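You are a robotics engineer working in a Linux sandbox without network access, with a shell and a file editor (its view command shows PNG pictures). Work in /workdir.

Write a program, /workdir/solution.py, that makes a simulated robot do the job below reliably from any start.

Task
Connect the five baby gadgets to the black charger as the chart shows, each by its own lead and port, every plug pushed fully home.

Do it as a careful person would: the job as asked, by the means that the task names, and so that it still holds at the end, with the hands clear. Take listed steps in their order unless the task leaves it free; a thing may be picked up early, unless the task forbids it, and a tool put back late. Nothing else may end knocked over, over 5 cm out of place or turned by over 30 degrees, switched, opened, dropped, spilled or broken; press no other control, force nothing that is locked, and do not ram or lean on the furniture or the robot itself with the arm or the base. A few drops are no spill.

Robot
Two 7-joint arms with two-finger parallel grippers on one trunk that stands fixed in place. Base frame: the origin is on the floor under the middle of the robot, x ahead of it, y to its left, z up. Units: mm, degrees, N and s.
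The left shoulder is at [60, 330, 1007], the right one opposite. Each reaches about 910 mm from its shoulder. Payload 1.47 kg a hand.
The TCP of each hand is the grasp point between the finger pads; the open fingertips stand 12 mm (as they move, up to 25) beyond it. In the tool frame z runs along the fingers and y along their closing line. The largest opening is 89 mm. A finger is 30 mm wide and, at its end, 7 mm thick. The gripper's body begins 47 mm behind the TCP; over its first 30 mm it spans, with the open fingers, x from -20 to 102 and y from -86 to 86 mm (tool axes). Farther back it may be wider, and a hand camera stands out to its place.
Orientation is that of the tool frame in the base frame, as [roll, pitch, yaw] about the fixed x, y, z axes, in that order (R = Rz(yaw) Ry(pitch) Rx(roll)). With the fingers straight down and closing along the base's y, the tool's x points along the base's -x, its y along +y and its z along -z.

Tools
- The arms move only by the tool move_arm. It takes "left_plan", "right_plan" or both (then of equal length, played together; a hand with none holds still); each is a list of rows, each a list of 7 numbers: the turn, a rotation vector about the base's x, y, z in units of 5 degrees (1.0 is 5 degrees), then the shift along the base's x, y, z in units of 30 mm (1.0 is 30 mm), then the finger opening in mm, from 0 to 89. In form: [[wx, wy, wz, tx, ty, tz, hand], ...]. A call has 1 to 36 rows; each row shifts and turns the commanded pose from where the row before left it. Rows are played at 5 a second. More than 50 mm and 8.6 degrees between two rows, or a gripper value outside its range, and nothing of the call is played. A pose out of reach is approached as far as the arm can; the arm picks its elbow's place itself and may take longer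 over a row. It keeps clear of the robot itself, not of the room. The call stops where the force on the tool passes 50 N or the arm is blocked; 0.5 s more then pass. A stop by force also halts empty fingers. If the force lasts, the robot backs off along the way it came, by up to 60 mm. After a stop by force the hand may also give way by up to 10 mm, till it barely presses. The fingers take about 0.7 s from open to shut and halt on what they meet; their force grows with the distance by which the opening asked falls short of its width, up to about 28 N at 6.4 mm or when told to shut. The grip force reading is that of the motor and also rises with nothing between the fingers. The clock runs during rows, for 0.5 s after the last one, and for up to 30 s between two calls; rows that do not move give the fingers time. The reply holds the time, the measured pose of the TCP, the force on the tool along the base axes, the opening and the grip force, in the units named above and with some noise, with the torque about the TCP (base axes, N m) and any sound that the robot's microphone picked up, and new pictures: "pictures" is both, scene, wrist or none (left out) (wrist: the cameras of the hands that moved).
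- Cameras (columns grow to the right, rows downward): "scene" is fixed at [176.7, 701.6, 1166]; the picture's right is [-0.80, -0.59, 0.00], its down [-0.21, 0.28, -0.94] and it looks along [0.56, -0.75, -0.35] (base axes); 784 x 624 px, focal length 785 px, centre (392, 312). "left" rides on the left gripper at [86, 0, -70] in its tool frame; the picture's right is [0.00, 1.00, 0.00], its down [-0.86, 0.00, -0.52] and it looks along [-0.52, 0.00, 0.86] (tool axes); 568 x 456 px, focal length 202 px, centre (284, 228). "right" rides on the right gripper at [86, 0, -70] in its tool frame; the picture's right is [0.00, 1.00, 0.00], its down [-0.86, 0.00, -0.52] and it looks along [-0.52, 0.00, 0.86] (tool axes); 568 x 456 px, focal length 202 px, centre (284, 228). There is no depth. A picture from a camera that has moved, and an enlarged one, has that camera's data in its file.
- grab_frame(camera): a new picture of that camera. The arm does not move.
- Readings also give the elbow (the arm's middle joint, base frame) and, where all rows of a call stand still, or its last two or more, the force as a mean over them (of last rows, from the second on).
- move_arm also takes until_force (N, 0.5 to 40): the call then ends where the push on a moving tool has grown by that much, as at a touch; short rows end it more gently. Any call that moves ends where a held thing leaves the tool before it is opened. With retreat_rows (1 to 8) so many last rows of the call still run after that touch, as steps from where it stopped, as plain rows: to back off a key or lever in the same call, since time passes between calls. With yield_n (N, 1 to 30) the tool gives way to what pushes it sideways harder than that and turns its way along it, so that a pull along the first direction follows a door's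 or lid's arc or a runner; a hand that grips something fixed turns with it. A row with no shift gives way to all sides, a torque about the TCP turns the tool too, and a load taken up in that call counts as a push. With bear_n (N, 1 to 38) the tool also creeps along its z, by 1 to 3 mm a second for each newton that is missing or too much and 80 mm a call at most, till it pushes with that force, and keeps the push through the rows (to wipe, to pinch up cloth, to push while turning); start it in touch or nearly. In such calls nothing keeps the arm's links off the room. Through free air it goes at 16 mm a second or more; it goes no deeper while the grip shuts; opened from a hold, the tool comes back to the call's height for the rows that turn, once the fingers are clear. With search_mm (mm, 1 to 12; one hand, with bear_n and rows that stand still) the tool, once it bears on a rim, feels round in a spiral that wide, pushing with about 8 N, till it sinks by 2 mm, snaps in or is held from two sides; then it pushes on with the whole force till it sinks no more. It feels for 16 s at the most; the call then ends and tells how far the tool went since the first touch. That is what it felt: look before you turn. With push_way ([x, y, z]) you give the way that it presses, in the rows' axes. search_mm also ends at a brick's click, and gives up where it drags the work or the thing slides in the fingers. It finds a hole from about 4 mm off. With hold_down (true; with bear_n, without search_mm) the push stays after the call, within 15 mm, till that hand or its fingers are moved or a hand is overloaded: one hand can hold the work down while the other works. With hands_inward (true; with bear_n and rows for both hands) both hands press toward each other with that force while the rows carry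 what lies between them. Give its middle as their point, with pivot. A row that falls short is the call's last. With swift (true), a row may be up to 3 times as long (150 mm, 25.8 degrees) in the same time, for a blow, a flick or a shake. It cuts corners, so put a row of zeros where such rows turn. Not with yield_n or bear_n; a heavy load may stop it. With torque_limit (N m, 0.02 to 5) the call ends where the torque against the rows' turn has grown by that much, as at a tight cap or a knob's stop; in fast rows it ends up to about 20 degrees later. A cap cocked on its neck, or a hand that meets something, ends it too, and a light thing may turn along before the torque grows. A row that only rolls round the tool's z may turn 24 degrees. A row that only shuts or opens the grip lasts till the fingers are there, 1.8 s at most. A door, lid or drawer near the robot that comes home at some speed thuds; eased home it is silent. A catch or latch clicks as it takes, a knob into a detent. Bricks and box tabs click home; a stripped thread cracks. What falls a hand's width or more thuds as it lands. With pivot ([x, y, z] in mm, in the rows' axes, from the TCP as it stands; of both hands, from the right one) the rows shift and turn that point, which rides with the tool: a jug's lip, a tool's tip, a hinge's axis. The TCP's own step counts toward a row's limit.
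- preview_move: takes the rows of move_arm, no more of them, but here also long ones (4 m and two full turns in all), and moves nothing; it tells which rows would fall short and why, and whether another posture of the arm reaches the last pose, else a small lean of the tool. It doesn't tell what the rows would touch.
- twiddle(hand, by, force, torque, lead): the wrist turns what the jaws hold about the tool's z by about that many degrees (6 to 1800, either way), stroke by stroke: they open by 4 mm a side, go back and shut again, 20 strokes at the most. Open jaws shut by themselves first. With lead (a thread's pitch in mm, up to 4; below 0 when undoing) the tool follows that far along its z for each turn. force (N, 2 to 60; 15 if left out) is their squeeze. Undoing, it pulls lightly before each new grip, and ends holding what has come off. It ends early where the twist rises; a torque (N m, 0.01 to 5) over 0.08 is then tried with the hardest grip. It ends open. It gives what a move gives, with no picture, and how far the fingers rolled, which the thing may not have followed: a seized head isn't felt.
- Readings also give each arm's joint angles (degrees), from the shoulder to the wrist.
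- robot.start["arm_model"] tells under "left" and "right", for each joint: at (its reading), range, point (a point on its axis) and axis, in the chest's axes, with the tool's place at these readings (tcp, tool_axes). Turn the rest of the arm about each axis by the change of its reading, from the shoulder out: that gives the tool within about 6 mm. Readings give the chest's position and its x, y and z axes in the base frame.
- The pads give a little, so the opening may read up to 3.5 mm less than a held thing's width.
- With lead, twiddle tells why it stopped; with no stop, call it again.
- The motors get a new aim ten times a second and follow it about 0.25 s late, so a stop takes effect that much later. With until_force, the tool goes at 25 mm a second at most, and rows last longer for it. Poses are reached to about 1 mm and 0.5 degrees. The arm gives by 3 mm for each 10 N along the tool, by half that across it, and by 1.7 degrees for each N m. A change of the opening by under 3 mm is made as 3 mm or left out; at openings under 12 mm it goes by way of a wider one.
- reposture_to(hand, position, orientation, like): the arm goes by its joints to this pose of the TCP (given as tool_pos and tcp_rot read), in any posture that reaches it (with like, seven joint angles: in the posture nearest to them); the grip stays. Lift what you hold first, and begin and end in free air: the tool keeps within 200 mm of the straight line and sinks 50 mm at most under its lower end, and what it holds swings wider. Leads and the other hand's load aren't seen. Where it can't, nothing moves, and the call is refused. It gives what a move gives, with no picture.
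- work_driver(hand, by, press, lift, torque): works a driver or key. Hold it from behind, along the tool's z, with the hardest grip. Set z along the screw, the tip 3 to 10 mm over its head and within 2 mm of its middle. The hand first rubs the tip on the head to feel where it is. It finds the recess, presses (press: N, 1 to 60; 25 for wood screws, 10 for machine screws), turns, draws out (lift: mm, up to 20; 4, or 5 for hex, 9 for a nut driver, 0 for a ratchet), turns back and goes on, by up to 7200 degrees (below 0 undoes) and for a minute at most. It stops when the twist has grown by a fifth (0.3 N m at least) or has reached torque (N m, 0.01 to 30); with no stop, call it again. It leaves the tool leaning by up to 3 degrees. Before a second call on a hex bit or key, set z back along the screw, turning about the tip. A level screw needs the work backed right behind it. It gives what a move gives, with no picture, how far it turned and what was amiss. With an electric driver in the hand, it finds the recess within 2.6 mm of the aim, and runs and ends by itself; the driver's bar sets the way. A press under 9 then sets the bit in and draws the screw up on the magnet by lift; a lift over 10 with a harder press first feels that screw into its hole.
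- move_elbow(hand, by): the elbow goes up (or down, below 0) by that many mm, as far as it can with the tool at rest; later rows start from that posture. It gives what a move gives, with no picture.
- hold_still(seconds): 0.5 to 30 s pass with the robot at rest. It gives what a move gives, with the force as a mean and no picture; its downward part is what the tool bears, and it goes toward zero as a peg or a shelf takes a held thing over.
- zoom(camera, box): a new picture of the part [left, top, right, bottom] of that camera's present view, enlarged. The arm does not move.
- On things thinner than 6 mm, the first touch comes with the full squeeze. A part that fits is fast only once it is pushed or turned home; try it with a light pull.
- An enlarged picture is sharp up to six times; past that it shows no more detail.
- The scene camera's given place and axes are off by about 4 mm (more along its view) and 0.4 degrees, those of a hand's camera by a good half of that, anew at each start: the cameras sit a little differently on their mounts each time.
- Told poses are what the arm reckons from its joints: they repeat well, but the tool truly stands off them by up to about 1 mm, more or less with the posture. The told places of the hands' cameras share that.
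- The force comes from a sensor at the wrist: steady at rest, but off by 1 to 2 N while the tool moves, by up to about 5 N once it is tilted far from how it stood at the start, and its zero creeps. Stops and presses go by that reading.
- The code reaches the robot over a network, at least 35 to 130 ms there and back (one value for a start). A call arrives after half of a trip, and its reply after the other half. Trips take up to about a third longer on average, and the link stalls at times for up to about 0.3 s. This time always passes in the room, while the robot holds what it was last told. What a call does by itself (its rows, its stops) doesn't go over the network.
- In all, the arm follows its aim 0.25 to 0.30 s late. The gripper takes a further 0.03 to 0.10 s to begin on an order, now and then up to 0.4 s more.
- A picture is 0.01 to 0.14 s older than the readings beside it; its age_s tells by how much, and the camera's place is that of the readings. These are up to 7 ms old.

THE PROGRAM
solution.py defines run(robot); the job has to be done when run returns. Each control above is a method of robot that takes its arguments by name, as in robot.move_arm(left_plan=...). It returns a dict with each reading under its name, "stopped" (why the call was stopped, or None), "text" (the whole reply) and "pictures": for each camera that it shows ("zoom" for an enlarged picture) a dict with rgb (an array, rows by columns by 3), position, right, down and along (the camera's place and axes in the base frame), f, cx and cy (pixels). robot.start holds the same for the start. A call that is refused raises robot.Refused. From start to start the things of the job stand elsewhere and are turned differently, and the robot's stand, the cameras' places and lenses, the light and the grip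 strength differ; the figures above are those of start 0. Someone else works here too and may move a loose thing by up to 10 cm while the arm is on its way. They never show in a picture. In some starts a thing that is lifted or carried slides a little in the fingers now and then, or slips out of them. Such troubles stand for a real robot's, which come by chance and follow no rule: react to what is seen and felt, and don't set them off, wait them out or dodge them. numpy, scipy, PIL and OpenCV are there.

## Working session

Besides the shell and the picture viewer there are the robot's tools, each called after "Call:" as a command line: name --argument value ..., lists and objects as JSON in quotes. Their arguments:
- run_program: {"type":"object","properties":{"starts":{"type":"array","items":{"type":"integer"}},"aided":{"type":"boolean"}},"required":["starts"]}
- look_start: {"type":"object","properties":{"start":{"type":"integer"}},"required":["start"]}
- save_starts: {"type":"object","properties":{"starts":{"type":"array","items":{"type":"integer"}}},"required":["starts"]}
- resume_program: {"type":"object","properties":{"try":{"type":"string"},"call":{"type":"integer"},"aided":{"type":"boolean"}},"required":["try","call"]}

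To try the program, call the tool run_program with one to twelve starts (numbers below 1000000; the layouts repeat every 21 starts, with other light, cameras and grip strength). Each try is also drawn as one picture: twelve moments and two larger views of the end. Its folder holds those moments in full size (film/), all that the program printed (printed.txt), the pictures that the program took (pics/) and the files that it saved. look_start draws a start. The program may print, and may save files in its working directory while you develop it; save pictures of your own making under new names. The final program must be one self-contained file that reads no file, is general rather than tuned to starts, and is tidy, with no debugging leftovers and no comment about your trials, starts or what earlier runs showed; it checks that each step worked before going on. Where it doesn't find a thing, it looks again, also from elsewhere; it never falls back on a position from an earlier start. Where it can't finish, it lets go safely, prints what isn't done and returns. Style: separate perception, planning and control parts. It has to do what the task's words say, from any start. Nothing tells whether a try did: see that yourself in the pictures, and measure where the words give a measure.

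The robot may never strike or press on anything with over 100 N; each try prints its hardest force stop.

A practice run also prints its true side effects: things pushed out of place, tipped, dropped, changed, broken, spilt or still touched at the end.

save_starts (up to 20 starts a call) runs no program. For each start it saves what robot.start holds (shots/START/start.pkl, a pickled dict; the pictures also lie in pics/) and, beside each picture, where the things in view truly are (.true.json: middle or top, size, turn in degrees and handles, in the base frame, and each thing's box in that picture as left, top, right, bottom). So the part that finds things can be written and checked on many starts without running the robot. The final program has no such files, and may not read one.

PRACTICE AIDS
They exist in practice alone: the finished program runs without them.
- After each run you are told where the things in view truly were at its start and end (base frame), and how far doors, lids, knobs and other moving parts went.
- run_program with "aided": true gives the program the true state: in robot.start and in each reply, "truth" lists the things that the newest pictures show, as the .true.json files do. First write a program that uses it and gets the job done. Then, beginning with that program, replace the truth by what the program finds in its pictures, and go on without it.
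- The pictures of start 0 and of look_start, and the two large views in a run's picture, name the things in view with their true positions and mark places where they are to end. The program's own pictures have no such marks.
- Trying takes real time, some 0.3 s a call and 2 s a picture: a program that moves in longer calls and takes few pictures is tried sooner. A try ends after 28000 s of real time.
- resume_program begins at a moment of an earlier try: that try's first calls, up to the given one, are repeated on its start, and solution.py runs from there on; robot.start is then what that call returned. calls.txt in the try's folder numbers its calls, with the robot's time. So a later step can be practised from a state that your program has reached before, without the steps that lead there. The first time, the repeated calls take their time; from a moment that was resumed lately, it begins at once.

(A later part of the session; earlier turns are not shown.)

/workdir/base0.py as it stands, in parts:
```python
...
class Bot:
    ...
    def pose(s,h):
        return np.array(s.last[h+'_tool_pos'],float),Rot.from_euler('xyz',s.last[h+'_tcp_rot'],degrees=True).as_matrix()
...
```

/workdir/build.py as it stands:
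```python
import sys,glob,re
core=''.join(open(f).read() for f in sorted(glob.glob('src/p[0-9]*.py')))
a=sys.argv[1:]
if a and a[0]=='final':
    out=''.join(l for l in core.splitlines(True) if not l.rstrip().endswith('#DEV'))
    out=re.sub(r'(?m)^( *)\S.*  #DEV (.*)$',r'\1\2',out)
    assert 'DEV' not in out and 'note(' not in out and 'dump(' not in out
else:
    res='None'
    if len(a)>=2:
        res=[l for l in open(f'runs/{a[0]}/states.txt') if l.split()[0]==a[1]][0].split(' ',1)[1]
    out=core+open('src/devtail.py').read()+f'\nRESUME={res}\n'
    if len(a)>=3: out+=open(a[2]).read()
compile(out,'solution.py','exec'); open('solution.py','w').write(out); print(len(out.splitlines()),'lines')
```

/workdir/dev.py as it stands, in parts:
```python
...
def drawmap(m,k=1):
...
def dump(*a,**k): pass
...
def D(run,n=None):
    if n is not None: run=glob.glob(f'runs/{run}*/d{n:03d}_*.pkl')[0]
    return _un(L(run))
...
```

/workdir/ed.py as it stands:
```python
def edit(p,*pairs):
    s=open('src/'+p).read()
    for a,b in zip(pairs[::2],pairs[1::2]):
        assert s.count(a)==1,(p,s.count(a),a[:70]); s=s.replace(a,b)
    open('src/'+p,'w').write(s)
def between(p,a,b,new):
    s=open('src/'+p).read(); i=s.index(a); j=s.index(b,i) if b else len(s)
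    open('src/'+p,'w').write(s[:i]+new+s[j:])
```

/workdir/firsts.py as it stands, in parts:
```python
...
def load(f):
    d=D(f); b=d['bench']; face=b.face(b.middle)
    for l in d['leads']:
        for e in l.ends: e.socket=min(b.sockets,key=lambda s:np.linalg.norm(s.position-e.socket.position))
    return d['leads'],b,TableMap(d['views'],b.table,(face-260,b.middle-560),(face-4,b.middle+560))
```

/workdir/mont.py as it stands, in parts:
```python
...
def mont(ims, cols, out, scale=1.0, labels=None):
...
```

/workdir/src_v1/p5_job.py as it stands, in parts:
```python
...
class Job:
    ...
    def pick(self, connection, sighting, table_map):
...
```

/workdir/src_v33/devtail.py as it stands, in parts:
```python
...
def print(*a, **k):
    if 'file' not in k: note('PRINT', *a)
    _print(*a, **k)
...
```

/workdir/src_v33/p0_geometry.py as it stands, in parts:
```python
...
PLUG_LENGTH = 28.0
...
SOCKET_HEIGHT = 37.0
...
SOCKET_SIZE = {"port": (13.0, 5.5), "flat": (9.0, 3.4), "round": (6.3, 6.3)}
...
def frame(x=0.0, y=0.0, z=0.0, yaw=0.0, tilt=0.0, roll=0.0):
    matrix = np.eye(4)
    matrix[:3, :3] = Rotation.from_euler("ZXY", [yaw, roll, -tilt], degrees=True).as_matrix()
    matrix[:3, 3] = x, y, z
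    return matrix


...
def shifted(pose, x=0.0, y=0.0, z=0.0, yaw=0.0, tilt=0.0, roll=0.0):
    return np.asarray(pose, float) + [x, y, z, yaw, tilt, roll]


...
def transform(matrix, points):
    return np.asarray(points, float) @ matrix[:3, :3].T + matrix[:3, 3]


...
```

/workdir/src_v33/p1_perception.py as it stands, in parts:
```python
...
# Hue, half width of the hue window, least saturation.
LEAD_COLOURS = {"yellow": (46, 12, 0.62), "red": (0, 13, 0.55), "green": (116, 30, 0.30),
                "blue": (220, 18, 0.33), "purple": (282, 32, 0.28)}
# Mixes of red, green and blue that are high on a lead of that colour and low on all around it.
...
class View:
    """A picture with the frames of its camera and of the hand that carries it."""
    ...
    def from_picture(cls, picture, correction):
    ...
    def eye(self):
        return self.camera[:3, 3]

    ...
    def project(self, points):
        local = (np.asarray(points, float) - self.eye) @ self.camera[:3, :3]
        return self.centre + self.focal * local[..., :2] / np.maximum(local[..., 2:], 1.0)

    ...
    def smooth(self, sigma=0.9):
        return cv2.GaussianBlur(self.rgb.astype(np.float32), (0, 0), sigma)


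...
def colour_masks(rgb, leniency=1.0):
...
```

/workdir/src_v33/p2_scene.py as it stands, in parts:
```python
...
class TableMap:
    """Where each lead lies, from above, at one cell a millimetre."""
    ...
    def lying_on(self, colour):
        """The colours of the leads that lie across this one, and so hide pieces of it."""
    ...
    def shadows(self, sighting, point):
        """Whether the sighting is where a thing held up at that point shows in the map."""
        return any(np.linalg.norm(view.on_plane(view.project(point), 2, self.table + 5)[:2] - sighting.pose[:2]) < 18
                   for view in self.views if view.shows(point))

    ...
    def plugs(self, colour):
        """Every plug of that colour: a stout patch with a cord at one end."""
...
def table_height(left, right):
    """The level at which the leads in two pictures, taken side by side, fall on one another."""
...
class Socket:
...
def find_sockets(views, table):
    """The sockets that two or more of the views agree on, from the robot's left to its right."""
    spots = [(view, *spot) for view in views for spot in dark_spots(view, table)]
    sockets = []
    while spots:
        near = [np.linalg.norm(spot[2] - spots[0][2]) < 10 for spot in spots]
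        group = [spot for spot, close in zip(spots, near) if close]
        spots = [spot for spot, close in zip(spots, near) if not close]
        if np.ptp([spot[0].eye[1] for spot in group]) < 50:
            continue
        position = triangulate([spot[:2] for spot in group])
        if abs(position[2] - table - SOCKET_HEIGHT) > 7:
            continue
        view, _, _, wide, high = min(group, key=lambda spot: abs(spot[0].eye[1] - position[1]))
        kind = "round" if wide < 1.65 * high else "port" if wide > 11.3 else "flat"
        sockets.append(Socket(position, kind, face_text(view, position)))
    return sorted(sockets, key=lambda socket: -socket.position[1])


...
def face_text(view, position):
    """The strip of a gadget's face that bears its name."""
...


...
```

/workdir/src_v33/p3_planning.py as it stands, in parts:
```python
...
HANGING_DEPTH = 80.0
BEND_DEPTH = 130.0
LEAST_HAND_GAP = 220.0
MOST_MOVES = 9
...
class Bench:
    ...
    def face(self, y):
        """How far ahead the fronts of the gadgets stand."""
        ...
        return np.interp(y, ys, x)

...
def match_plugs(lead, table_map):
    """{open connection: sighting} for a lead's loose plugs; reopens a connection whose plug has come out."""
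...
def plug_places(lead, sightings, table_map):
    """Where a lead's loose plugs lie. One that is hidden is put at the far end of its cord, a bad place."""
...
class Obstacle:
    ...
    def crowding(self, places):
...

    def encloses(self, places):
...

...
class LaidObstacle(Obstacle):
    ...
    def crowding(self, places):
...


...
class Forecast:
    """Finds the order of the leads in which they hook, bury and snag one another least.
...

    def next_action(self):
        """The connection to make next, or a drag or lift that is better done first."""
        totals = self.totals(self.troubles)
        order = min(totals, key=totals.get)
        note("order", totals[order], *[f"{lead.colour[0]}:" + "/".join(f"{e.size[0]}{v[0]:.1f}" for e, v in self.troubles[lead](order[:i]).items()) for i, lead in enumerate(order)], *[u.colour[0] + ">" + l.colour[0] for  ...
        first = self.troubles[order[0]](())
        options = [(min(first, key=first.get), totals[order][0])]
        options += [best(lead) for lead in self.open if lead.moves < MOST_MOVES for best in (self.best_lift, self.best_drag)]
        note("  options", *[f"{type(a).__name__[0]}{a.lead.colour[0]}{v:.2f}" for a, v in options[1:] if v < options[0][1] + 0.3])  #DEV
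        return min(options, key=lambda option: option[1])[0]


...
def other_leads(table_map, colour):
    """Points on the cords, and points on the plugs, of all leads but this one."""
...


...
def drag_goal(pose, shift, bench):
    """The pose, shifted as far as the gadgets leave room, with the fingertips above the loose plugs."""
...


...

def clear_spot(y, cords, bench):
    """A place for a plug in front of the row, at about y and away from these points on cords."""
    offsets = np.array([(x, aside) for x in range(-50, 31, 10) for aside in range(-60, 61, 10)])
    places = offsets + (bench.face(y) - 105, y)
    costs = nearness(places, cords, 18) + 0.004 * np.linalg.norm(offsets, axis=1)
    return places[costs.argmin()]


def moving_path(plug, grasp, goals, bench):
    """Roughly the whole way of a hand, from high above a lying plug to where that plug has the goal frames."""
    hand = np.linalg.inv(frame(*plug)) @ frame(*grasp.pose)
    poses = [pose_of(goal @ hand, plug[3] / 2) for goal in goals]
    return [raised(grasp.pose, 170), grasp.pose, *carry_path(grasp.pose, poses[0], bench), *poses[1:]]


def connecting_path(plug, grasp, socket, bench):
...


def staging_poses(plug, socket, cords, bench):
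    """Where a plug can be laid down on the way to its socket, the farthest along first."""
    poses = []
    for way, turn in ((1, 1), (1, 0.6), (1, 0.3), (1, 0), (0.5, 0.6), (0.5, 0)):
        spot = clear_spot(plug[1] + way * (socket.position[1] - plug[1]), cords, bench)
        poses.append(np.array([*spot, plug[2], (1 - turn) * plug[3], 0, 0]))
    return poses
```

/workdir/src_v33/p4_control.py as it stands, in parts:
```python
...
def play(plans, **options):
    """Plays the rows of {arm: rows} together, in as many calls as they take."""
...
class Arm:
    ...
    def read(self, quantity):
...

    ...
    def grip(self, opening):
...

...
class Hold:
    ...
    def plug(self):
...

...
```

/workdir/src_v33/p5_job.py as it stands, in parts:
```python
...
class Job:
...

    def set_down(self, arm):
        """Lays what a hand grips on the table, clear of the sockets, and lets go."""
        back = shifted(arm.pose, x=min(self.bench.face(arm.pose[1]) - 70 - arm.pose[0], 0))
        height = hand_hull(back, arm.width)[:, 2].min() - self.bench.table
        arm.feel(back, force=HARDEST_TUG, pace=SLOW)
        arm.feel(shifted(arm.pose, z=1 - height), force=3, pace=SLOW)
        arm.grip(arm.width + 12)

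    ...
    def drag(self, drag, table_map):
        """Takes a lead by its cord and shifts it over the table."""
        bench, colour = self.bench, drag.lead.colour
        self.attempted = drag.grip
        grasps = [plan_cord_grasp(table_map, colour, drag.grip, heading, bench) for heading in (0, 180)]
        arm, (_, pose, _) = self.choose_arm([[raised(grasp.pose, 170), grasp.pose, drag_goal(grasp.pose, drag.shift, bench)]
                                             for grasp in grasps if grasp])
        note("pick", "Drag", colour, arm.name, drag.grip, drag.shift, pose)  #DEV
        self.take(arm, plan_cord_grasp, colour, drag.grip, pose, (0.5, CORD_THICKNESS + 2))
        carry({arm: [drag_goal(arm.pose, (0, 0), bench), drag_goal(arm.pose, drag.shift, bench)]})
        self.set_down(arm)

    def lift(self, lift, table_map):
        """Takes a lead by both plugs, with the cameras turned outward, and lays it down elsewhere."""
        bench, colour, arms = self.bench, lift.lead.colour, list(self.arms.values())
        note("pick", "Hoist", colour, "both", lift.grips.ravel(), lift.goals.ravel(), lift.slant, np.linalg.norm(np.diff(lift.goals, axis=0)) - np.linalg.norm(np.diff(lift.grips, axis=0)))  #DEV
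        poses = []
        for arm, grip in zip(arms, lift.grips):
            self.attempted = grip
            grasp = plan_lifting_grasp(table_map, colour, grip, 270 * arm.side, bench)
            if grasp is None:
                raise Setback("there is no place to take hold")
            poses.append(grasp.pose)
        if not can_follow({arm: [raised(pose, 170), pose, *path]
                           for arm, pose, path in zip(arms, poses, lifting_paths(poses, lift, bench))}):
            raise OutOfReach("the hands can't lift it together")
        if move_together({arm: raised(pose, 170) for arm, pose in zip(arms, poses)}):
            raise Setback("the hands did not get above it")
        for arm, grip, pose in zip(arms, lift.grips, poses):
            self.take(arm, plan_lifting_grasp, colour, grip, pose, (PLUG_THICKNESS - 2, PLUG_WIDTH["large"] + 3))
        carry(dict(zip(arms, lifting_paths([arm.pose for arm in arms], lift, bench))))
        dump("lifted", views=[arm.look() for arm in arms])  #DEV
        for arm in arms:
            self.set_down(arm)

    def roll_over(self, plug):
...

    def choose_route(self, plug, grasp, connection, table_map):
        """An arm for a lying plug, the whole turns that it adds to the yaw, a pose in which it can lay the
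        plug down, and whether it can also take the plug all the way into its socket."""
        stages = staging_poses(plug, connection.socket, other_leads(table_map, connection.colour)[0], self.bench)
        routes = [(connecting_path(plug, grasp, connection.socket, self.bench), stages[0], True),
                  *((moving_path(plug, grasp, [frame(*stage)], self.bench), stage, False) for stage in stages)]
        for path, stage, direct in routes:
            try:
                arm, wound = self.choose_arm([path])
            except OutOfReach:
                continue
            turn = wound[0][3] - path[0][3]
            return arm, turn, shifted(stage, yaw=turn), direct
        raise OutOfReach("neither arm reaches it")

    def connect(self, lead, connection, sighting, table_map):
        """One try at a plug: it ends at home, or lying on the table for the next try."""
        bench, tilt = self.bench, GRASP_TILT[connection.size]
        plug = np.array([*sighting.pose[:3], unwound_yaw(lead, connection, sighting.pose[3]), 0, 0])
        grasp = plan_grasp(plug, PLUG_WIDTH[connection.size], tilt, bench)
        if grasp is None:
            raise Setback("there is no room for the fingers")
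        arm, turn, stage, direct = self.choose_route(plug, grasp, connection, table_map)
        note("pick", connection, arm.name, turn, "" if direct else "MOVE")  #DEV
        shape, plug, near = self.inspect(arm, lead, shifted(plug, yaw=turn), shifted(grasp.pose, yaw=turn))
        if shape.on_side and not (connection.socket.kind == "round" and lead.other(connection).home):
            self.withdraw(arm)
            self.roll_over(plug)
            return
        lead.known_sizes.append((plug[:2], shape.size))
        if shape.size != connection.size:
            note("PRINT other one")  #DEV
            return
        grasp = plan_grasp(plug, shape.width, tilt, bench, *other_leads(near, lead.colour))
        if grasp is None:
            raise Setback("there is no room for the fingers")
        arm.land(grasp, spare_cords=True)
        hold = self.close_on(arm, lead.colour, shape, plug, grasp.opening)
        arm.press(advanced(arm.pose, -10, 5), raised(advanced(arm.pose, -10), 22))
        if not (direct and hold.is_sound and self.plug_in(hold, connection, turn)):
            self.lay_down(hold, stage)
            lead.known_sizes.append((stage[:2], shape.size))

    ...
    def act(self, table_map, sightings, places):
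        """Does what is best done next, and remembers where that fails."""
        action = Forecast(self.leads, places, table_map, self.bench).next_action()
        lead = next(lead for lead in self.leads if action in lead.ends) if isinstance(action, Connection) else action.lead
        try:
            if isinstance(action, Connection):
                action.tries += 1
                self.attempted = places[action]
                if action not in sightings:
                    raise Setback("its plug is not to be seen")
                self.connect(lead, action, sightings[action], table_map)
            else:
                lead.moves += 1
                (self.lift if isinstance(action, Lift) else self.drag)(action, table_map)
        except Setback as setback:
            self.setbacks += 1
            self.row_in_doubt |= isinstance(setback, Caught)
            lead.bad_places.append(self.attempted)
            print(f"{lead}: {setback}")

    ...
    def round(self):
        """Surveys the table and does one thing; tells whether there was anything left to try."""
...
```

```bash
cd /workdir && cat ed.py && cat > e.py <<'E'
import re
def sub(f,a,b):
    s=open(f).read(); assert s.count(a)==1,(f,a,s.count(a)); open(f,'w').write(s.replace(a,b))
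sub('src/p1_perception.py','''LEAD_COLOURS = {"yellow": (46, 12, 0.62), "red": (0, 13, 0.55), "green": (116, 30, 0.30),
                "blue": (220, 18, 0.33), "purple": (282, 32, 0.28)}''','''LEAD_COLOURS = {"yellow": (52, 16, 0.58), "red": (2, 14, 0.53), "green": (114, 30, 0.30),
                "blue": (214, 24, 0.27), "purple": (290, 40, 0.25)}''')
sub('src/p2_scene.py','''        if abs(position[2] - table - SOCKET_HEIGHT) > 7:
            continue
        view, _, _, wide, high = min(group, key=lambda spot: abs(spot[0].eye[1] - position[1]))
        kind = "round" if wide < 1.65 * high else "port" if wide > 11.3 else "flat"
        sockets.append(Socket(position, kind, face_text(view, position)))
''','''        view, _, _, wide, high = min(group, key=lambda spot: abs(spot[0].eye[1] - position[1]))
        kind = "round" if wide < 2.2 * high else "port" if wide > 11.6 else "flat"
        if abs(position[2] - table - SOCKET_HEIGHT) < 7 and wide < SOCKET_SIZE[kind][0] + 3:
            sockets.append(Socket(position, kind, face_text(view, position)))
''')
E
python e.py; cat > t_cmp.py <<'E'
exec(open('dev.py').read())
OLD={"yellow": (46, 12, 0.62), "red": (0, 13, 0.55), "green": (116, 30, 0.30),"blue": (220, 18, 0.33), "purple": (282, 32, 0.28)}
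NEW=dict(LEAD_COLOURS)
out={}
for B in sys.argv[1:]:
  for f in sorted(glob.glob(f'runs/{B}*/d*_survey.pkl')):
    d=D(f); b=d['bench']; face=b.face(b.middle); r=[]
    for W in (OLD,NEW):
        LEAD_COLOURS.update(W)
        m=TableMap(d['views'],b.table,(face-260,b.middle-560),(face-4,b.middle+560))
        x={}
        for l in d['leads']:
            seen=[s for s in m.plugs(l.colour) if not any(e.home and m.shadows(s,e.seat) for e in l.ends)]
            x[l.colour]=(sum(not e.home for e in l.ends),[(*s.pose[[0,1,3]],s.breadth) for s in seen],int(m.masks[l.colour].sum()),m.lying_on(l.colour))
        r.append(x)
    out[f]=r
pickle.dump(out,open(f'/tmp/cmp{sys.argv[1]}.pkl','wb'))
E
python t_cmp.py 028 & python t_cmp.py 021 018; wait
cat > t_cmp2.py <<'E'
import pickle,numpy as np
np.set_printoptions(precision=1,suppress=True,linewidth=200)
O={**pickle.load(open('/tmp/cmp028.pkl','rb')),**pickle.load(open('/tmp/cmp021.pkl','rb'))}
for k,name in enumerate(('old','new')):
    bad=[f"{f[5:8]}/{f.split('/')[1][9:]}/{f[-14:-11]}{c[0]}{len(v[1])-v[0]:+d}" for f,r in O.items() for c,v in r[k].items() if len(v[1])!=v[0]]
    print(name,len(bad),*bad)
    for c in ('yellow','red','green','blue','purple'):
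        P=np.array([sorted(s[3] for s in r[k][c][1]) for r in O.values() if len(r[k][c][1])==2==r[k][c][0]])
        print('  ',c,'small',np.percentile(P[:,0],[0,2,50,98,100]),'large',np.percentile(P[:,1],[0,2,50,98,100]),'gap',np.percentile(P[:,1]-P[:,0],[0,2,50]))
for c in ('yellow','red','green','blue','purple'):
    print(c,'area ratio',np.percentile([r[1][c][2]/r[0][c][2] for r in O.values()],[0,50,95,99,100]).round(2).tolist(),'lying_on differs',sum(r[1][c][3]!=r[0][c][3] for r in O.values()),'of',sum(bool(r[0][c][3]) for r in O.values()))
E
python t_cmp2.py
```

```text
def edit(p,*pairs):
    s=open('src/'+p).read()
    for a,b in zip(pairs[::2],pairs[1::2]):
        assert s.count(a)==1,(p,s.count(a),a[:70]); s=s.replace(a,b)
    open('src/'+p,'w').write(s)
def between(p,a,b,new):
    s=open('src/'+p).read(); i=s.index(a); j=s.index(b,i) if b else len(s)
    open('src/'+p,'w').write(s[:i]+new+s[j:])
old 113 028/204/007p-1 028/204/009b-1 028/204/009p-1 028/204/013b-1 028/204/013p-1 028/204/017b-1 028/204/017p-1 028/204/021p-1 028/204/025p-1 028/204/029p-1 028/204/033p-1 028/204/037p-1 028/204/038p-1 028/204/039p-1 028/204/040p-1 028/204/042p-1 028/204/044p-1 028/204/047p-1 028/204/048p-1 028/228/008y-1 028/228/010y-1 028/228/011y-1 028/228/012y-1 028/228/016y-2 028/228/017y-1 028/228/021y-2 028/228/022y-1 028/228/023y-1 028/228/023p-1 028/228/027y-2 028/228/028y-1 028/262/041p-1 028/290/006p-1 028/290/008p-1 028/290/012y-1 028/290/012p-1 028/290/039p-1 028/290/040p-1 028/290/044p-1 028/290/045p-1 018/46/016y+1 018/47/011y-2 018/47/011g-1 018/47/013y-1 018/47/013g-1 018/47/015y-1 018/47/017y-1 018/47/019y-1 018/47/021b-1 018/47/049y-1 018/47/068y-2 018/47/070y-1 018/47/072y-1 018/47/074y-1 018/47/074b-1 018/47/078y-1 018/47/078b-1 018/47/082y-1 018/47/082b-1 018/47/088y-1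 018/47/088b-1 018/47/090y-1 018/47/090b-1 018/47/092y-1 018/47/095y-2 018/47/095b-2 018/47/095g-2 018/47/099y-2 018/47/099b-2 018/47/099g-2 018/47/103y-2 018/47/103b-2 018/47/103g-2 018/47/104y-2 018/47/104b-2 018/47/104g-2 018/47/105y-2 018/47/105b-2 018/47/105g-2 018/47/106y-2 018/47/106b-2 018/47/106g-2 018/52/040r-1 018/55/010y-1 018/55/012y-1 018/55/014y-1 018/55/028y-1 018/58/009r-1 018/58/011r-1 018/58/016r-1 018/58/022r-1 018/58/024r-1 018/58/026r-1 018/58/030r-1 018/58/034r-1 018/58/038r-1 018/60/053r+1 018/60/055r+1 018/60/082g+1 018/60/088g+1 018/60/090g+2 018/60/092g+1 018/60/093g-1 018/60/097g-1 018/60/098g-1 018/60/101g-1 018/60/103g-1 018/60/105g-1 018/60/106g-1 018/60/108g-1 018/60/109g-1 018/60/112g-1 018/60/113g-1
   yellow small [11.4 13.8 15.1 18.2 18.3] large [16.8 18.2 19.2 22.  24.9] gap [0.9 1.5 4. ]
   red small [13.1 13.3 14.2 15.  16. ] large [16.7 17.2 17.9 22.9 24.2] gap [1.3 2.7 3.7]
   green small [11.4 11.8 13.7 16.6 18.4] large [11.8 12.4 17.6 19.8 23.9] gap [0.  0.3 3.8]
   blue small [11.1 11.2 13.4 15.2 17.5] large [11.3 11.7 17.3 19.1 21.8] gap [0.1 0.5 3.8]
   purple small [11.7 12.5 13.7 14.6 18.2] large [14.4 16.8 17.8 19.2 22.7] gap [0.7 2.8 3.9]
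new 62 028/262/041p-1 018/46/016y+1 018/47/011g-1 018/47/013g-1 018/47/021b-1 018/47/068y-2 018/47/070y-1 018/47/072y-1 018/47/074y-1 018/47/074b-1 018/47/078y-1 018/47/078b-1 018/47/082y-1 018/47/082b-1 018/47/088y-1 018/47/088b-1 018/47/090y-1 018/47/092y-1 018/47/095y-2 018/47/095b-2 018/47/095g-2 018/47/099y-2 018/47/099b-2 018/47/099g-2 018/47/103y-2 018/47/103b-2 018/47/103g-2 018/47/104y-2 018/47/104b-2 018/47/104g-2 018/47/105y-2 018/47/105b-2 018/47/105g-2 018/47/106y-2 018/47/106b-2 018/47/106g-2 018/52/040r-1 018/58/009r-1 018/58/011r-1 018/58/016r-1 018/58/022r-1 018/58/024r-1 018/58/026r-1 018/58/030r-1 018/58/034r-1 018/58/038r-1 018/60/053r+1 018/60/055r+1 018/60/082g+1 018/60/088g+1 018/60/090g+2 018/60/092g+1 018/60/097g-1 018/60/098g-1 018/60/101g-1 018/60/103g-1 018/60/105g-1 018/60/106g-1 018/60/108g-1 018/60/109g-1 018/60/112g-1 018/60/113g-1
   yellow small [13.6 14.  15.5 18.2 18.6] large [17.4 17.9 19.5 22.1 24.5] gap [1.  1.4 4.1]
   red small [13.6 13.7 14.7 15.5 16.6] large [17.4 17.8 18.4 23.6 25. ] gap [1.2 3.1 3.7]
   green small [11.4 11.8 13.8 16.6 18.7] large [11.9 12.6 17.6 19.7 24. ] gap [0.  0.4 3.8]
   blue small [11.2 11.3 13.7 15.5 17.8] large [11.6 11.8 17.5 19.2 22. ] gap [0.1 0.5 3.8]
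   purple small [12.9 13.1 14.1 15.  18.6] large [15.  16.9 17.9 19.4 23.3] gap [0.8 2.8 3.8]
yellow area ratio [0.97, 1.04, 1.21, 1.4, 1.96] lying_on differs 4 of 64
red area ratio [1.04, 1.08, 1.1, 1.11, 1.21] lying_on differs 0 of 145Traceback (most recent call last):
  File "/workdir/t_cmp2.py", line 11, in <module>
    print(c,'area ratio',np.percentile([r[1][c][2]/r[0][c][2] for r in O.values()],[0,50,95,99,100]).round(2).tolist(),'lying_on differs',sum(r[1][c][3]!=r[0][c][3] for r in O.values()),'of',sum(bool(r[0][c][3]) for r in O.values()))
                                        ~~~~~~~~~~^~~~~~~~~~~
ZeroDivisionError: division by zero
```

```bash
cd /workdir && cat > x2.py <<'E'
exec(open('dev.py').read())
ims=[];lb=[]
for r,n in (('018_start58',9),('018_start47',11),('018_start46',16),('018_start52',40),('028_start290',12),('028_start228',23)):
    d=D(r,n); b=d['bench']; face=b.face(b.middle)
    m=TableMap(d['views'],b.table,(face-230,b.middle-500),(face-4,b.middle+500))
    a,c=drawmap(m); ims+=[a,c]; lb+=[f'{r}/{n}','']
mont(ims,2,'v/a.png',0.85,lb)
E
python x2.py
```

```text
(no output)
```

View /workdir/v/a.png

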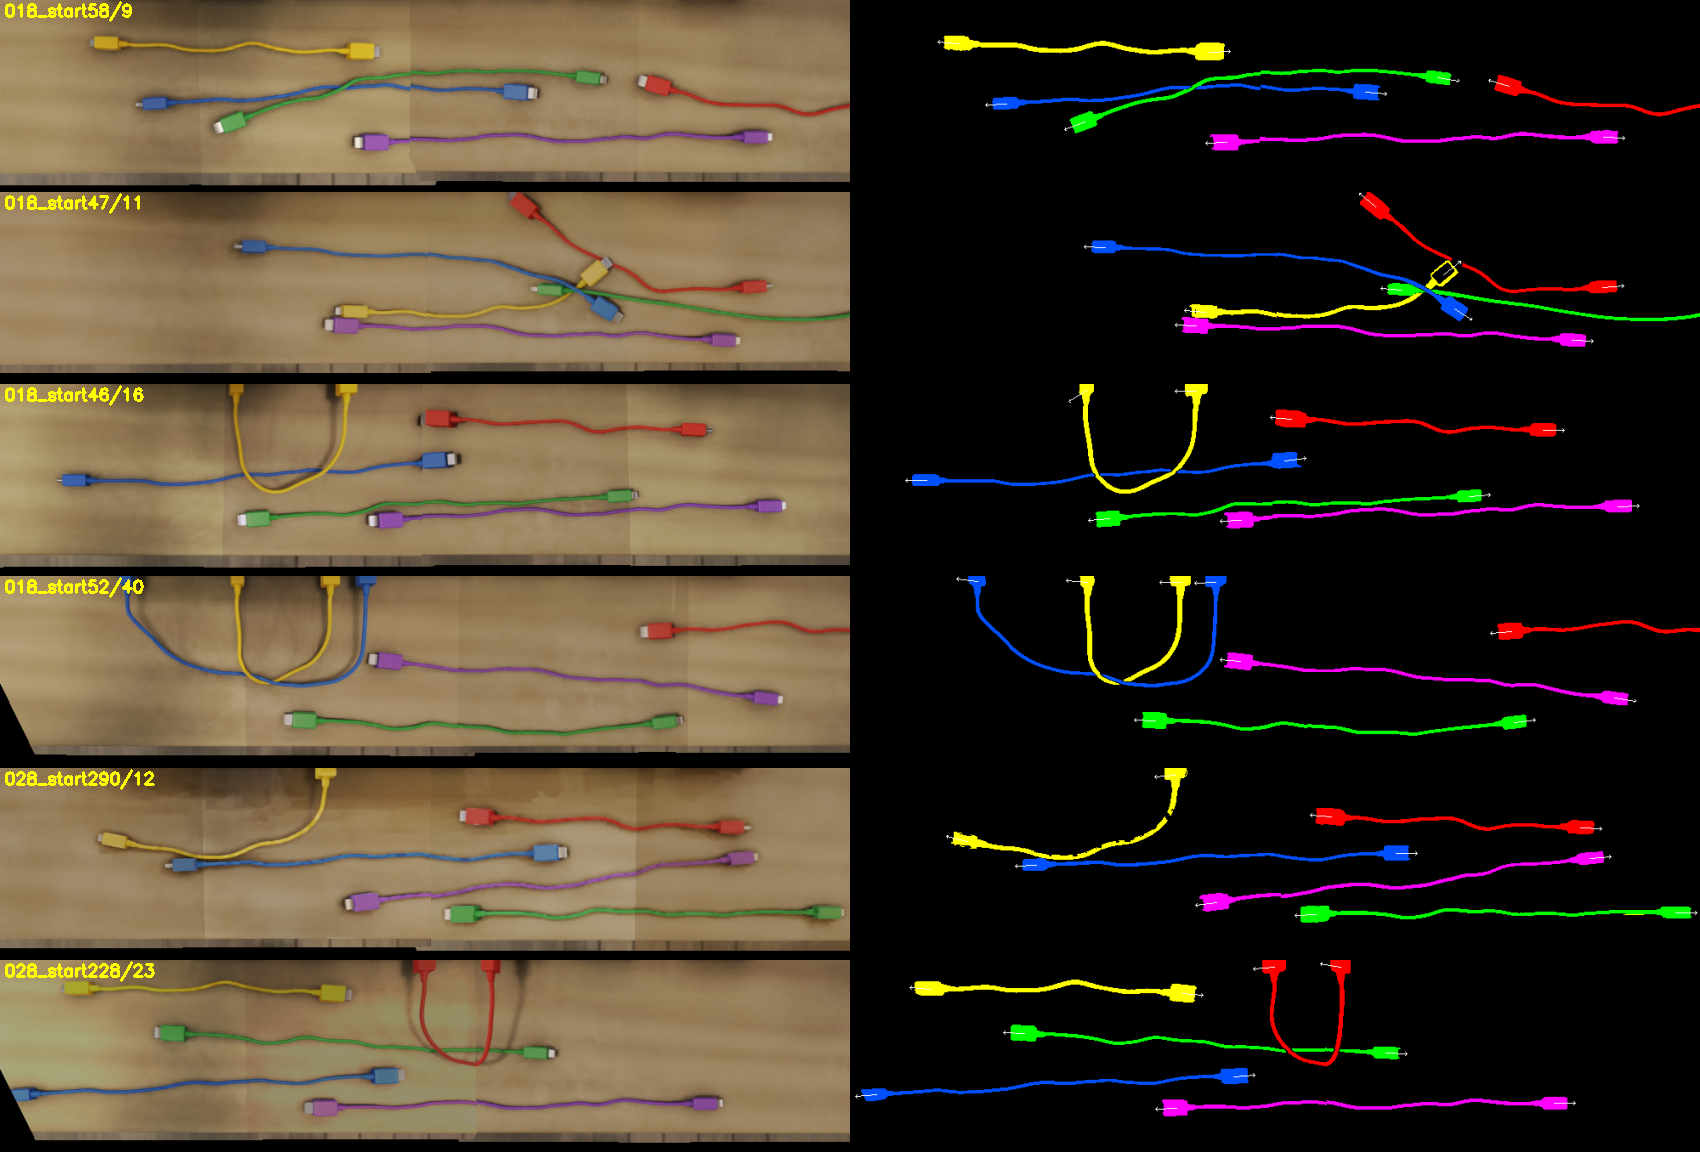

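```bash
cd /workdir && ls runs/028_start204/pics | head -12; cat > x4.py <<'E'
exec(open('dev.py').read())
from PIL import Image
OLD={"yellow": (46, 12, 0.62), "red": (0, 13, 0.55), "green": (116, 30, 0.30),"blue": (220, 18, 0.33), "purple": (282, 32, 0.28)}
NEW=dict(LEAD_COLOURS)
def share(view,colour,shape,pose):
    corners = np.array([(x, y, z) for x in (-0.4, 0.6) for y in (-0.35, 0.35) for z in (0, 0.4)])
    corners = transform(frame(*pose), corners * (PLUG_LENGTH, shape.width, shape.height))
    inside = np.zeros(view.rgb.shape[:2], np.uint8)
    cv2.fillConvexPoly(inside, cv2.convexHull(view.project(corners).astype(np.int32)), 1)
    return {c[0]:round(float(m[inside>0].mean()),3) for c,m in colour_masks(view.smooth(1.5)).items() if c!=colour and m[inside>0].mean()>0.015}
for f in sorted(glob.glob('runs/02[18]*/d*_lying.pkl')+glob.glob('runs/018*/d*_lying.pkl')):
    d=D(f); r=[]
    for W in (OLD,NEW):
        LEAD_COLOURS.update(W); r.append(share(d['views'][-1],d['sighting'].colour,d['shape'],d['plug']))
    if r[0] or r[1]: print(f[5:-10],d['sighting'].colour,r)
E
python x4.py
```

```text
000_left.json
000_left.png
000_right.json
000_right.png
000_scene.json
000_scene.png
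004_zoom.json
004_zoom.png
005_zoom.json
005_zoom.png
006_left.json
006_left.png
028_start217/d050 purple [{'r': 0.381}, {'r': 0.38}]
028_start217/d052 purple [{'r': 0.381}, {'r': 0.379}]
```

```bash
cd /workdir && cat > x4.py <<'E'
exec(open('dev.py').read())
from PIL import Image
OLD={"yellow": (46, 12, 0.62), "red": (0, 13, 0.55), "green": (116, 30, 0.30),"blue": (220, 18, 0.33), "purple": (282, 32, 0.28)}
NEW=dict(LEAD_COLOURS)
print(json.load(open('runs/028_start204/pics/006_left.json')).keys())
for run in sorted(glob.glob('runs/02[18]*')+glob.glob('runs/018*')):
    try: st=eval(open(run+'/states.txt').readline().split(' ',1)[1])
    except Exception as e: print(run,'no state'); continue
    vs=[]
    for side,n in ((1,'left'),(-1,'right')):
        f=sorted(glob.glob(f'{run}/pics/*_{n}.png'))[1]; j=json.load(open(f[:-3]+'json')); j['rgb']=np.array(Image.open(f).convert('RGB'))
        vs.append(View.from_picture(j,np.array(st['corr'][side])))
    r=[]
    for W in (OLD,NEW):
        LEAD_COLOURS.update(W); r.append(table_height(*vs))
    print(run[5:],*[None if x is None else round(x-st['table'],1) for x in r],end=' | ')
E
python x4.py
```

```text
dict_keys(['position', 'right', 'down', 'along', 'f', 'cx', 'cy', 'age_s'])
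018_start44 2.1 2.1 | 018_start46 2.1 3.1 | 018_start47 0.1 1.1 | 018_start49 -3.4 -3.4 | 018_start50 0.6 1.6 | 018_start52 1.4 1.4 | 018_start55 1.3 1.3 | 018_start56 1.6 1.6 | 018_start58 -0.8 -0.8 | 018_start59 -1.2 -1.2 | 018_start60 -2.1 -2.1 | 018_start62 1.9 1.9 | 021_start63 1.2 1.2 | 021_start64 -1.0 -1.0 | 021_start66 -0.2 -0.2 | 021_start68 2.6 2.6 | 021_start71 0.7 0.7 | 021_start73 0.2 0.2 | runs/021_start76 no state
021_start77 3.4 3.4 | 021_start79 0.6 0.6 | 021_start81 -0.3 0.7 | 021_start82 -1.0 -0.0 | 021_start83 2.6 2.6 | 028_start204 0.8 0.8 | 028_start217 0.7 -0.3 | 028_start218 1.3 2.3 | 028_start225 1.6 1.6 | 028_start228 -2.2 -1.2 | 028_start245 -0.5 -0.5 | 028_start250 1.6 0.6 | 028_start262 2.1 3.1 | 028_start265 2.3 2.3 | 028_start268 -0.5 -0.5 | 028_start290 -0.8 -0.8 | 028_start76 1.1 1.1 | 
```

```bash
cd /workdir && cat > e.py <<'E'
from ed import *
between('p3_planning.py','def clear_spot(','def moving_path(','')
between('p3_planning.py','\n\ndef staging_poses(',None,'\n\n')
edit('p3_planning.py','''    def next_action(self):
''','''    def staging_poses(self, lead, plug, socket):
        """Where a lead's plug can be laid down on the way to its socket, the farthest along first."""
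        offsets = np.array([(ahead, aside) for ahead in range(-40, 31, 10) for aside in range(-60, 61, 10)])
        springback = np.array([(0, 0), (0, 20), (0, -20), (15, 0), (-15, 0)])[:, None]
        poses = []
        for way, turn in ((1, 1), (1, 0.6), (1, 0.3), (1, 0), (0.5, 0.6), (0.5, 0)):
            y = plug[1] + way * (socket.position[1] - plug[1])
            places = offsets + (self.bench.face(y) - STAGING_DEPTH, y)
            costs = 0.003 * np.linalg.norm(offsets, axis=1) + sum(
                obstacle.crowding(places + springback).mean(axis=0) for other, obstacle in self.now.items() if other is not lead)
            poses.append(np.array([*places[costs.argmin()], plug[2], (1 - turn) * plug[3], 0, 0]))
        return poses

    def next_action(self):
''','BEND_DEPTH = 130.0\n','STAGING_DEPTH = 120.0\nBEND_DEPTH = 130.0\n')
edit('p5_job.py','''    def choose_route(self, plug, grasp, connection, table_map):
        """An arm for a lying plug, the whole turns that it adds to the yaw, a pose in which it can lay the
        plug down, and whether it can also take the plug all the way into its socket."""
        stages = staging_poses(plug, connection.socket, other_leads(table_map, connection.colour)[0], self.bench)
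        routes = [(connecting_path(plug, grasp, connection.socket, self.bench), stages[0], True),
''','''    def choose_route(self, plug, grasp, socket, stages):
        """An arm for a lying plug, the whole turns that it adds to the yaw, one of the stages at which it can
        lay the plug down, and whether it can also take the plug all the way into its socket."""
        routes = [(connecting_path(plug, grasp, socket, self.bench), stages[0], True),
''','def connect(self, lead, connection, sighting, table_map):','def connect(self, lead, connection, sighting, forecast):',
'''        arm, turn, stage, direct = self.choose_route(plug, grasp, connection, table_map)
''','''        stages = forecast.staging_poses(lead, plug, connection.socket)
        arm, turn, stage, direct = self.choose_route(plug, grasp, connection.socket, stages)
''','''        action = Forecast(self.leads, places, table_map, self.bench).next_action()
''','''        forecast = Forecast(self.leads, places, table_map, self.bench)
        action = forecast.next_action()
''','self.connect(lead, action, sightings[action], table_map)','self.connect(lead, action, sightings[action], forecast)',
'''    def set_down(self, arm):
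        """Lays what a hand grips on the table, clear of the sockets, and lets go."""
        back = shifted(arm.pose, x=min(self.bench.face(arm.pose[1]) - 70 - arm.pose[0], 0))
''','''    def set_down(self, arm, play=26):
        """Lays what a hand grips on the table, clear of the sockets, and opens the fingers by play.

        With less play a plug that its bent cord turns would wedge between them.
        """
        back = shifted(arm.pose, x=min(self.bench.face(arm.pose[1]) - 75 - arm.pose[0], 0))
''','arm.grip(arm.width + 12)','arm.grip(arm.width + play)',
'''drag_goal(arm.pose, drag.shift, bench)]})
        self.set_down(arm)
''','''drag_goal(arm.pose, drag.shift, bench)]})
        self.set_down(arm, play=12)
''','''        for arm in arms:
            self.set_down(arm)
''','''        for arm in arms:
            self.set_down(arm, play=12)
''')
E
python e.py && tail -12 src/p3_planning.py | cat -A | tail -5 && python build.py && cat > x2.py <<'E'
exec(open('dev.py').read())
ims=[];lb=[]
import re
for run in sorted(glob.glob('runs/02[18]*')):
    last=None
    for l in open(run+'/log.txt'):
        if 'dump' in l and 'survey' in l: last=int(l.split()[-2])
        if '] pick ' in l: pick=l.split()
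        if 'lay down' in l:
            old=np.array(re.findall(r'-?\d+\.\d*',l.split('down')[1]),float)
            d=D(run[5:],last); b=d['bench']; face=b.face(b.middle)
            for ld in d['leads']:
                for e in ld.ends: e.socket=min(b.sockets,key=lambda s:np.linalg.norm(s.position-e.socket.position))
            m=TableMap(d['views'],b.table,(face-260,b.middle-560),(face-4,b.middle+560))
            S={e:s for ld in d['leads'] for e,s in match_plugs(ld,m).items()}
            P={e:p for ld in d['leads'] for e,p in plug_places(ld,S,m).items()}
            F=Forecast(d['leads'],P,m,b); ld=[x for x in d['leads'] if x.colour==pick[4]][0]; e=[x for x in ld.ends if x.size==pick[3]][0]
            new=F.staging_poses(ld,S[e].pose,e.socket)[0]
            a=np.ascontiguousarray(np.clip(m.rgb[...,::-1],0,255).astype(np.uint8))
            for p,c in ((old,(0,0,0)),(new,(255,255,255))): cv2.circle(a,tuple((p[:2]-m.origin)[::-1].astype(int)),8,c,2)
            ims.append(a[:,120:-120][::-1,::-1].copy()); lb.append(f'{run[14:]} {pick[3]} {pick[4]}')
mont(ims,2,'v/a.png',0.8,lb)
E
python x2.py
```

```text
def connecting_path(plug, grasp, socket, bench):$
    goals = [plug_in_socket(socket.position, bench.yaw, gap) for gap in (STAND_OFF + 10, -PUSH_STRAIN)]$
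    return moving_path(plug, grasp, goals, bench)$
$
$
2234 lines
```

View /workdir/v/a.png

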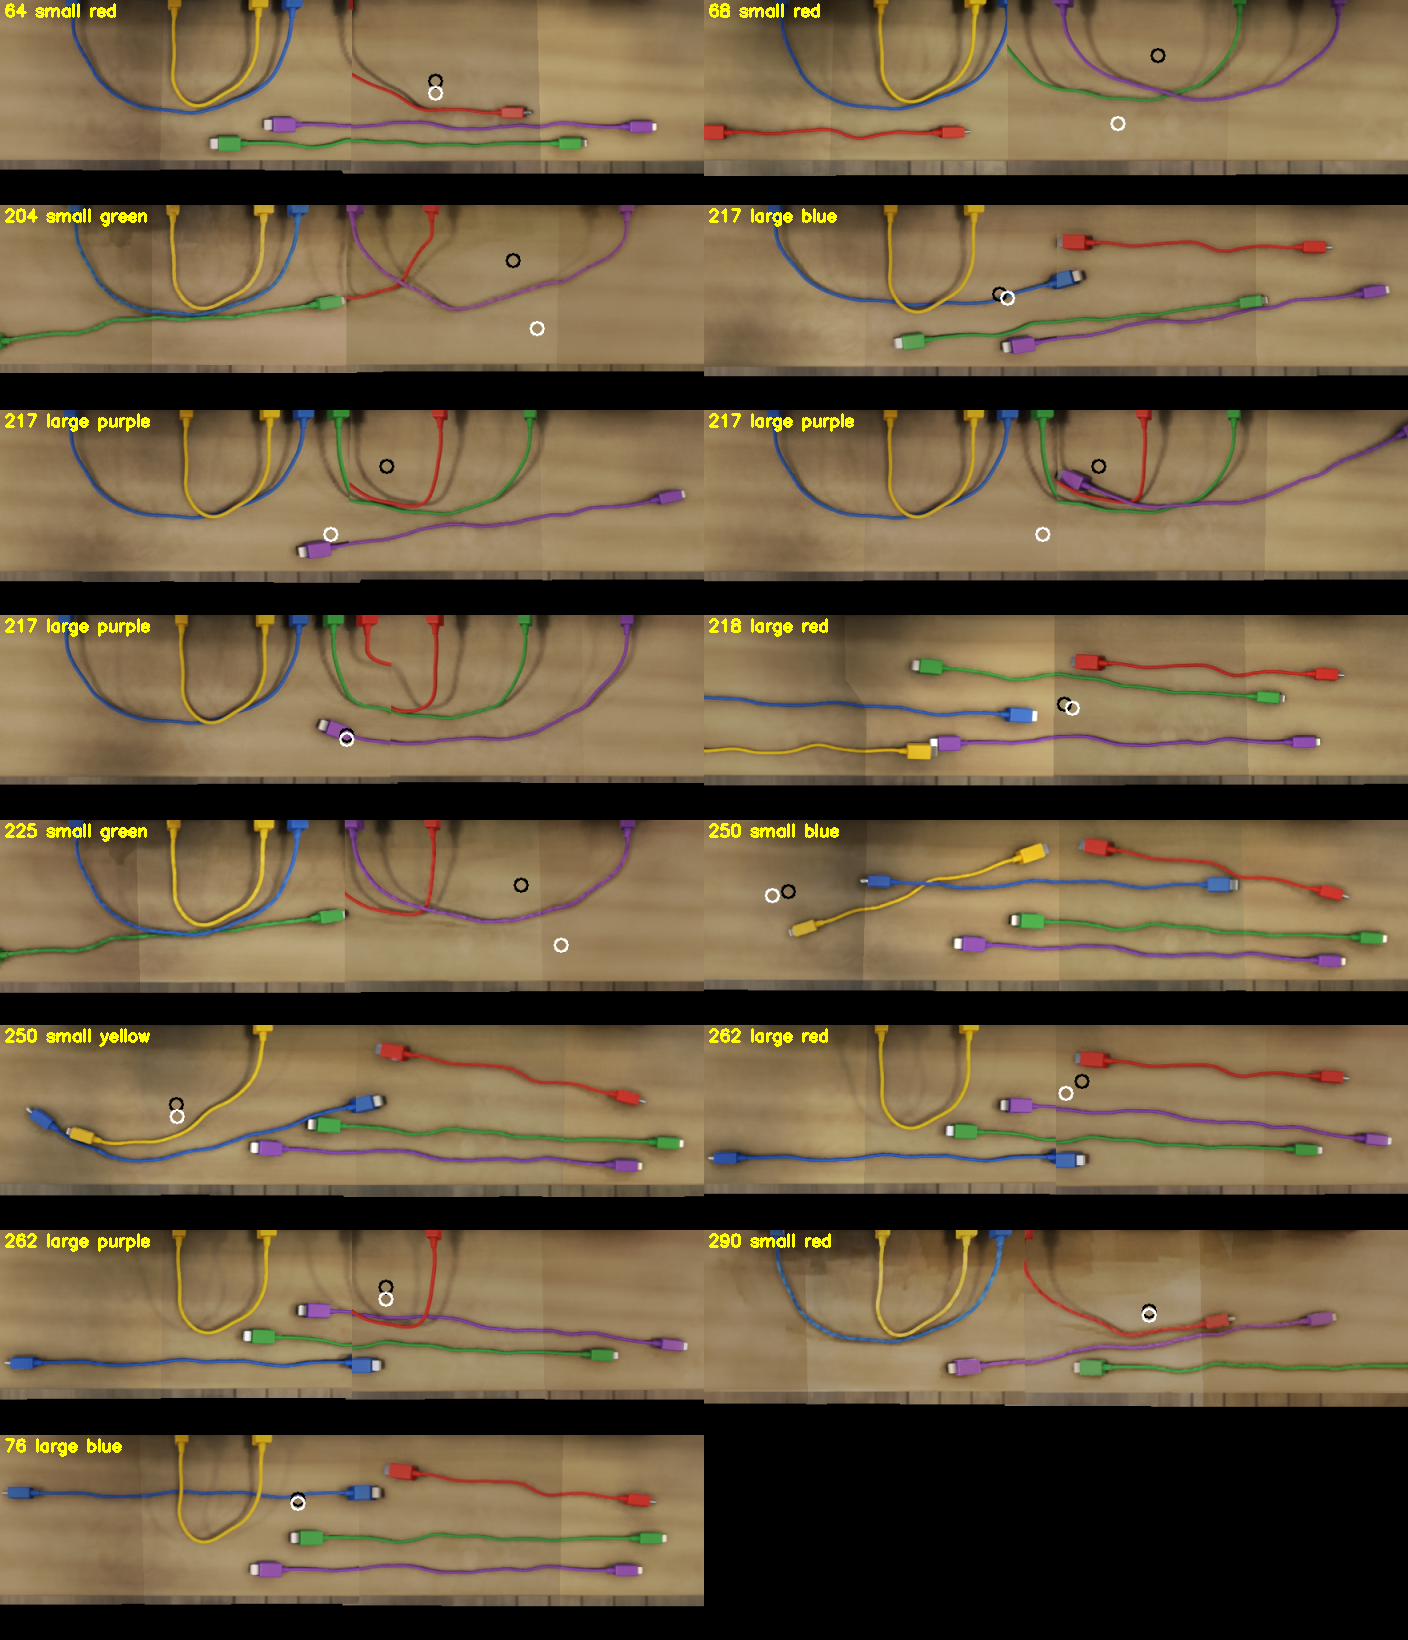

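```bash
cd /workdir && cat > e.py <<'E'
from ed import *
edit('p3_planning.py','''            costs = 0.003 * np.linalg.norm(offsets, axis=1) + sum(
                obstacle.crowding(places + springback).mean(axis=0) for other, obstacle in self.now.items() if other is not lead)
''','''            costs = 0.003 * np.linalg.norm(offsets, axis=1)
            for obstacle in (obstacle for other, obstacle in self.now.items() if other is not lead):
                costs += obstacle.crowding(places + springback).mean(axis=0)
                if obstacle.loop is not None:
                    costs += 0.6 * obstacle.encloses(places)
''')
E
python e.py && python x2.py && python build.py && rm -rf src_v34 && cp -r src src_v34 && rm -rf /tmp/maps
```

```text
2237 lines
```

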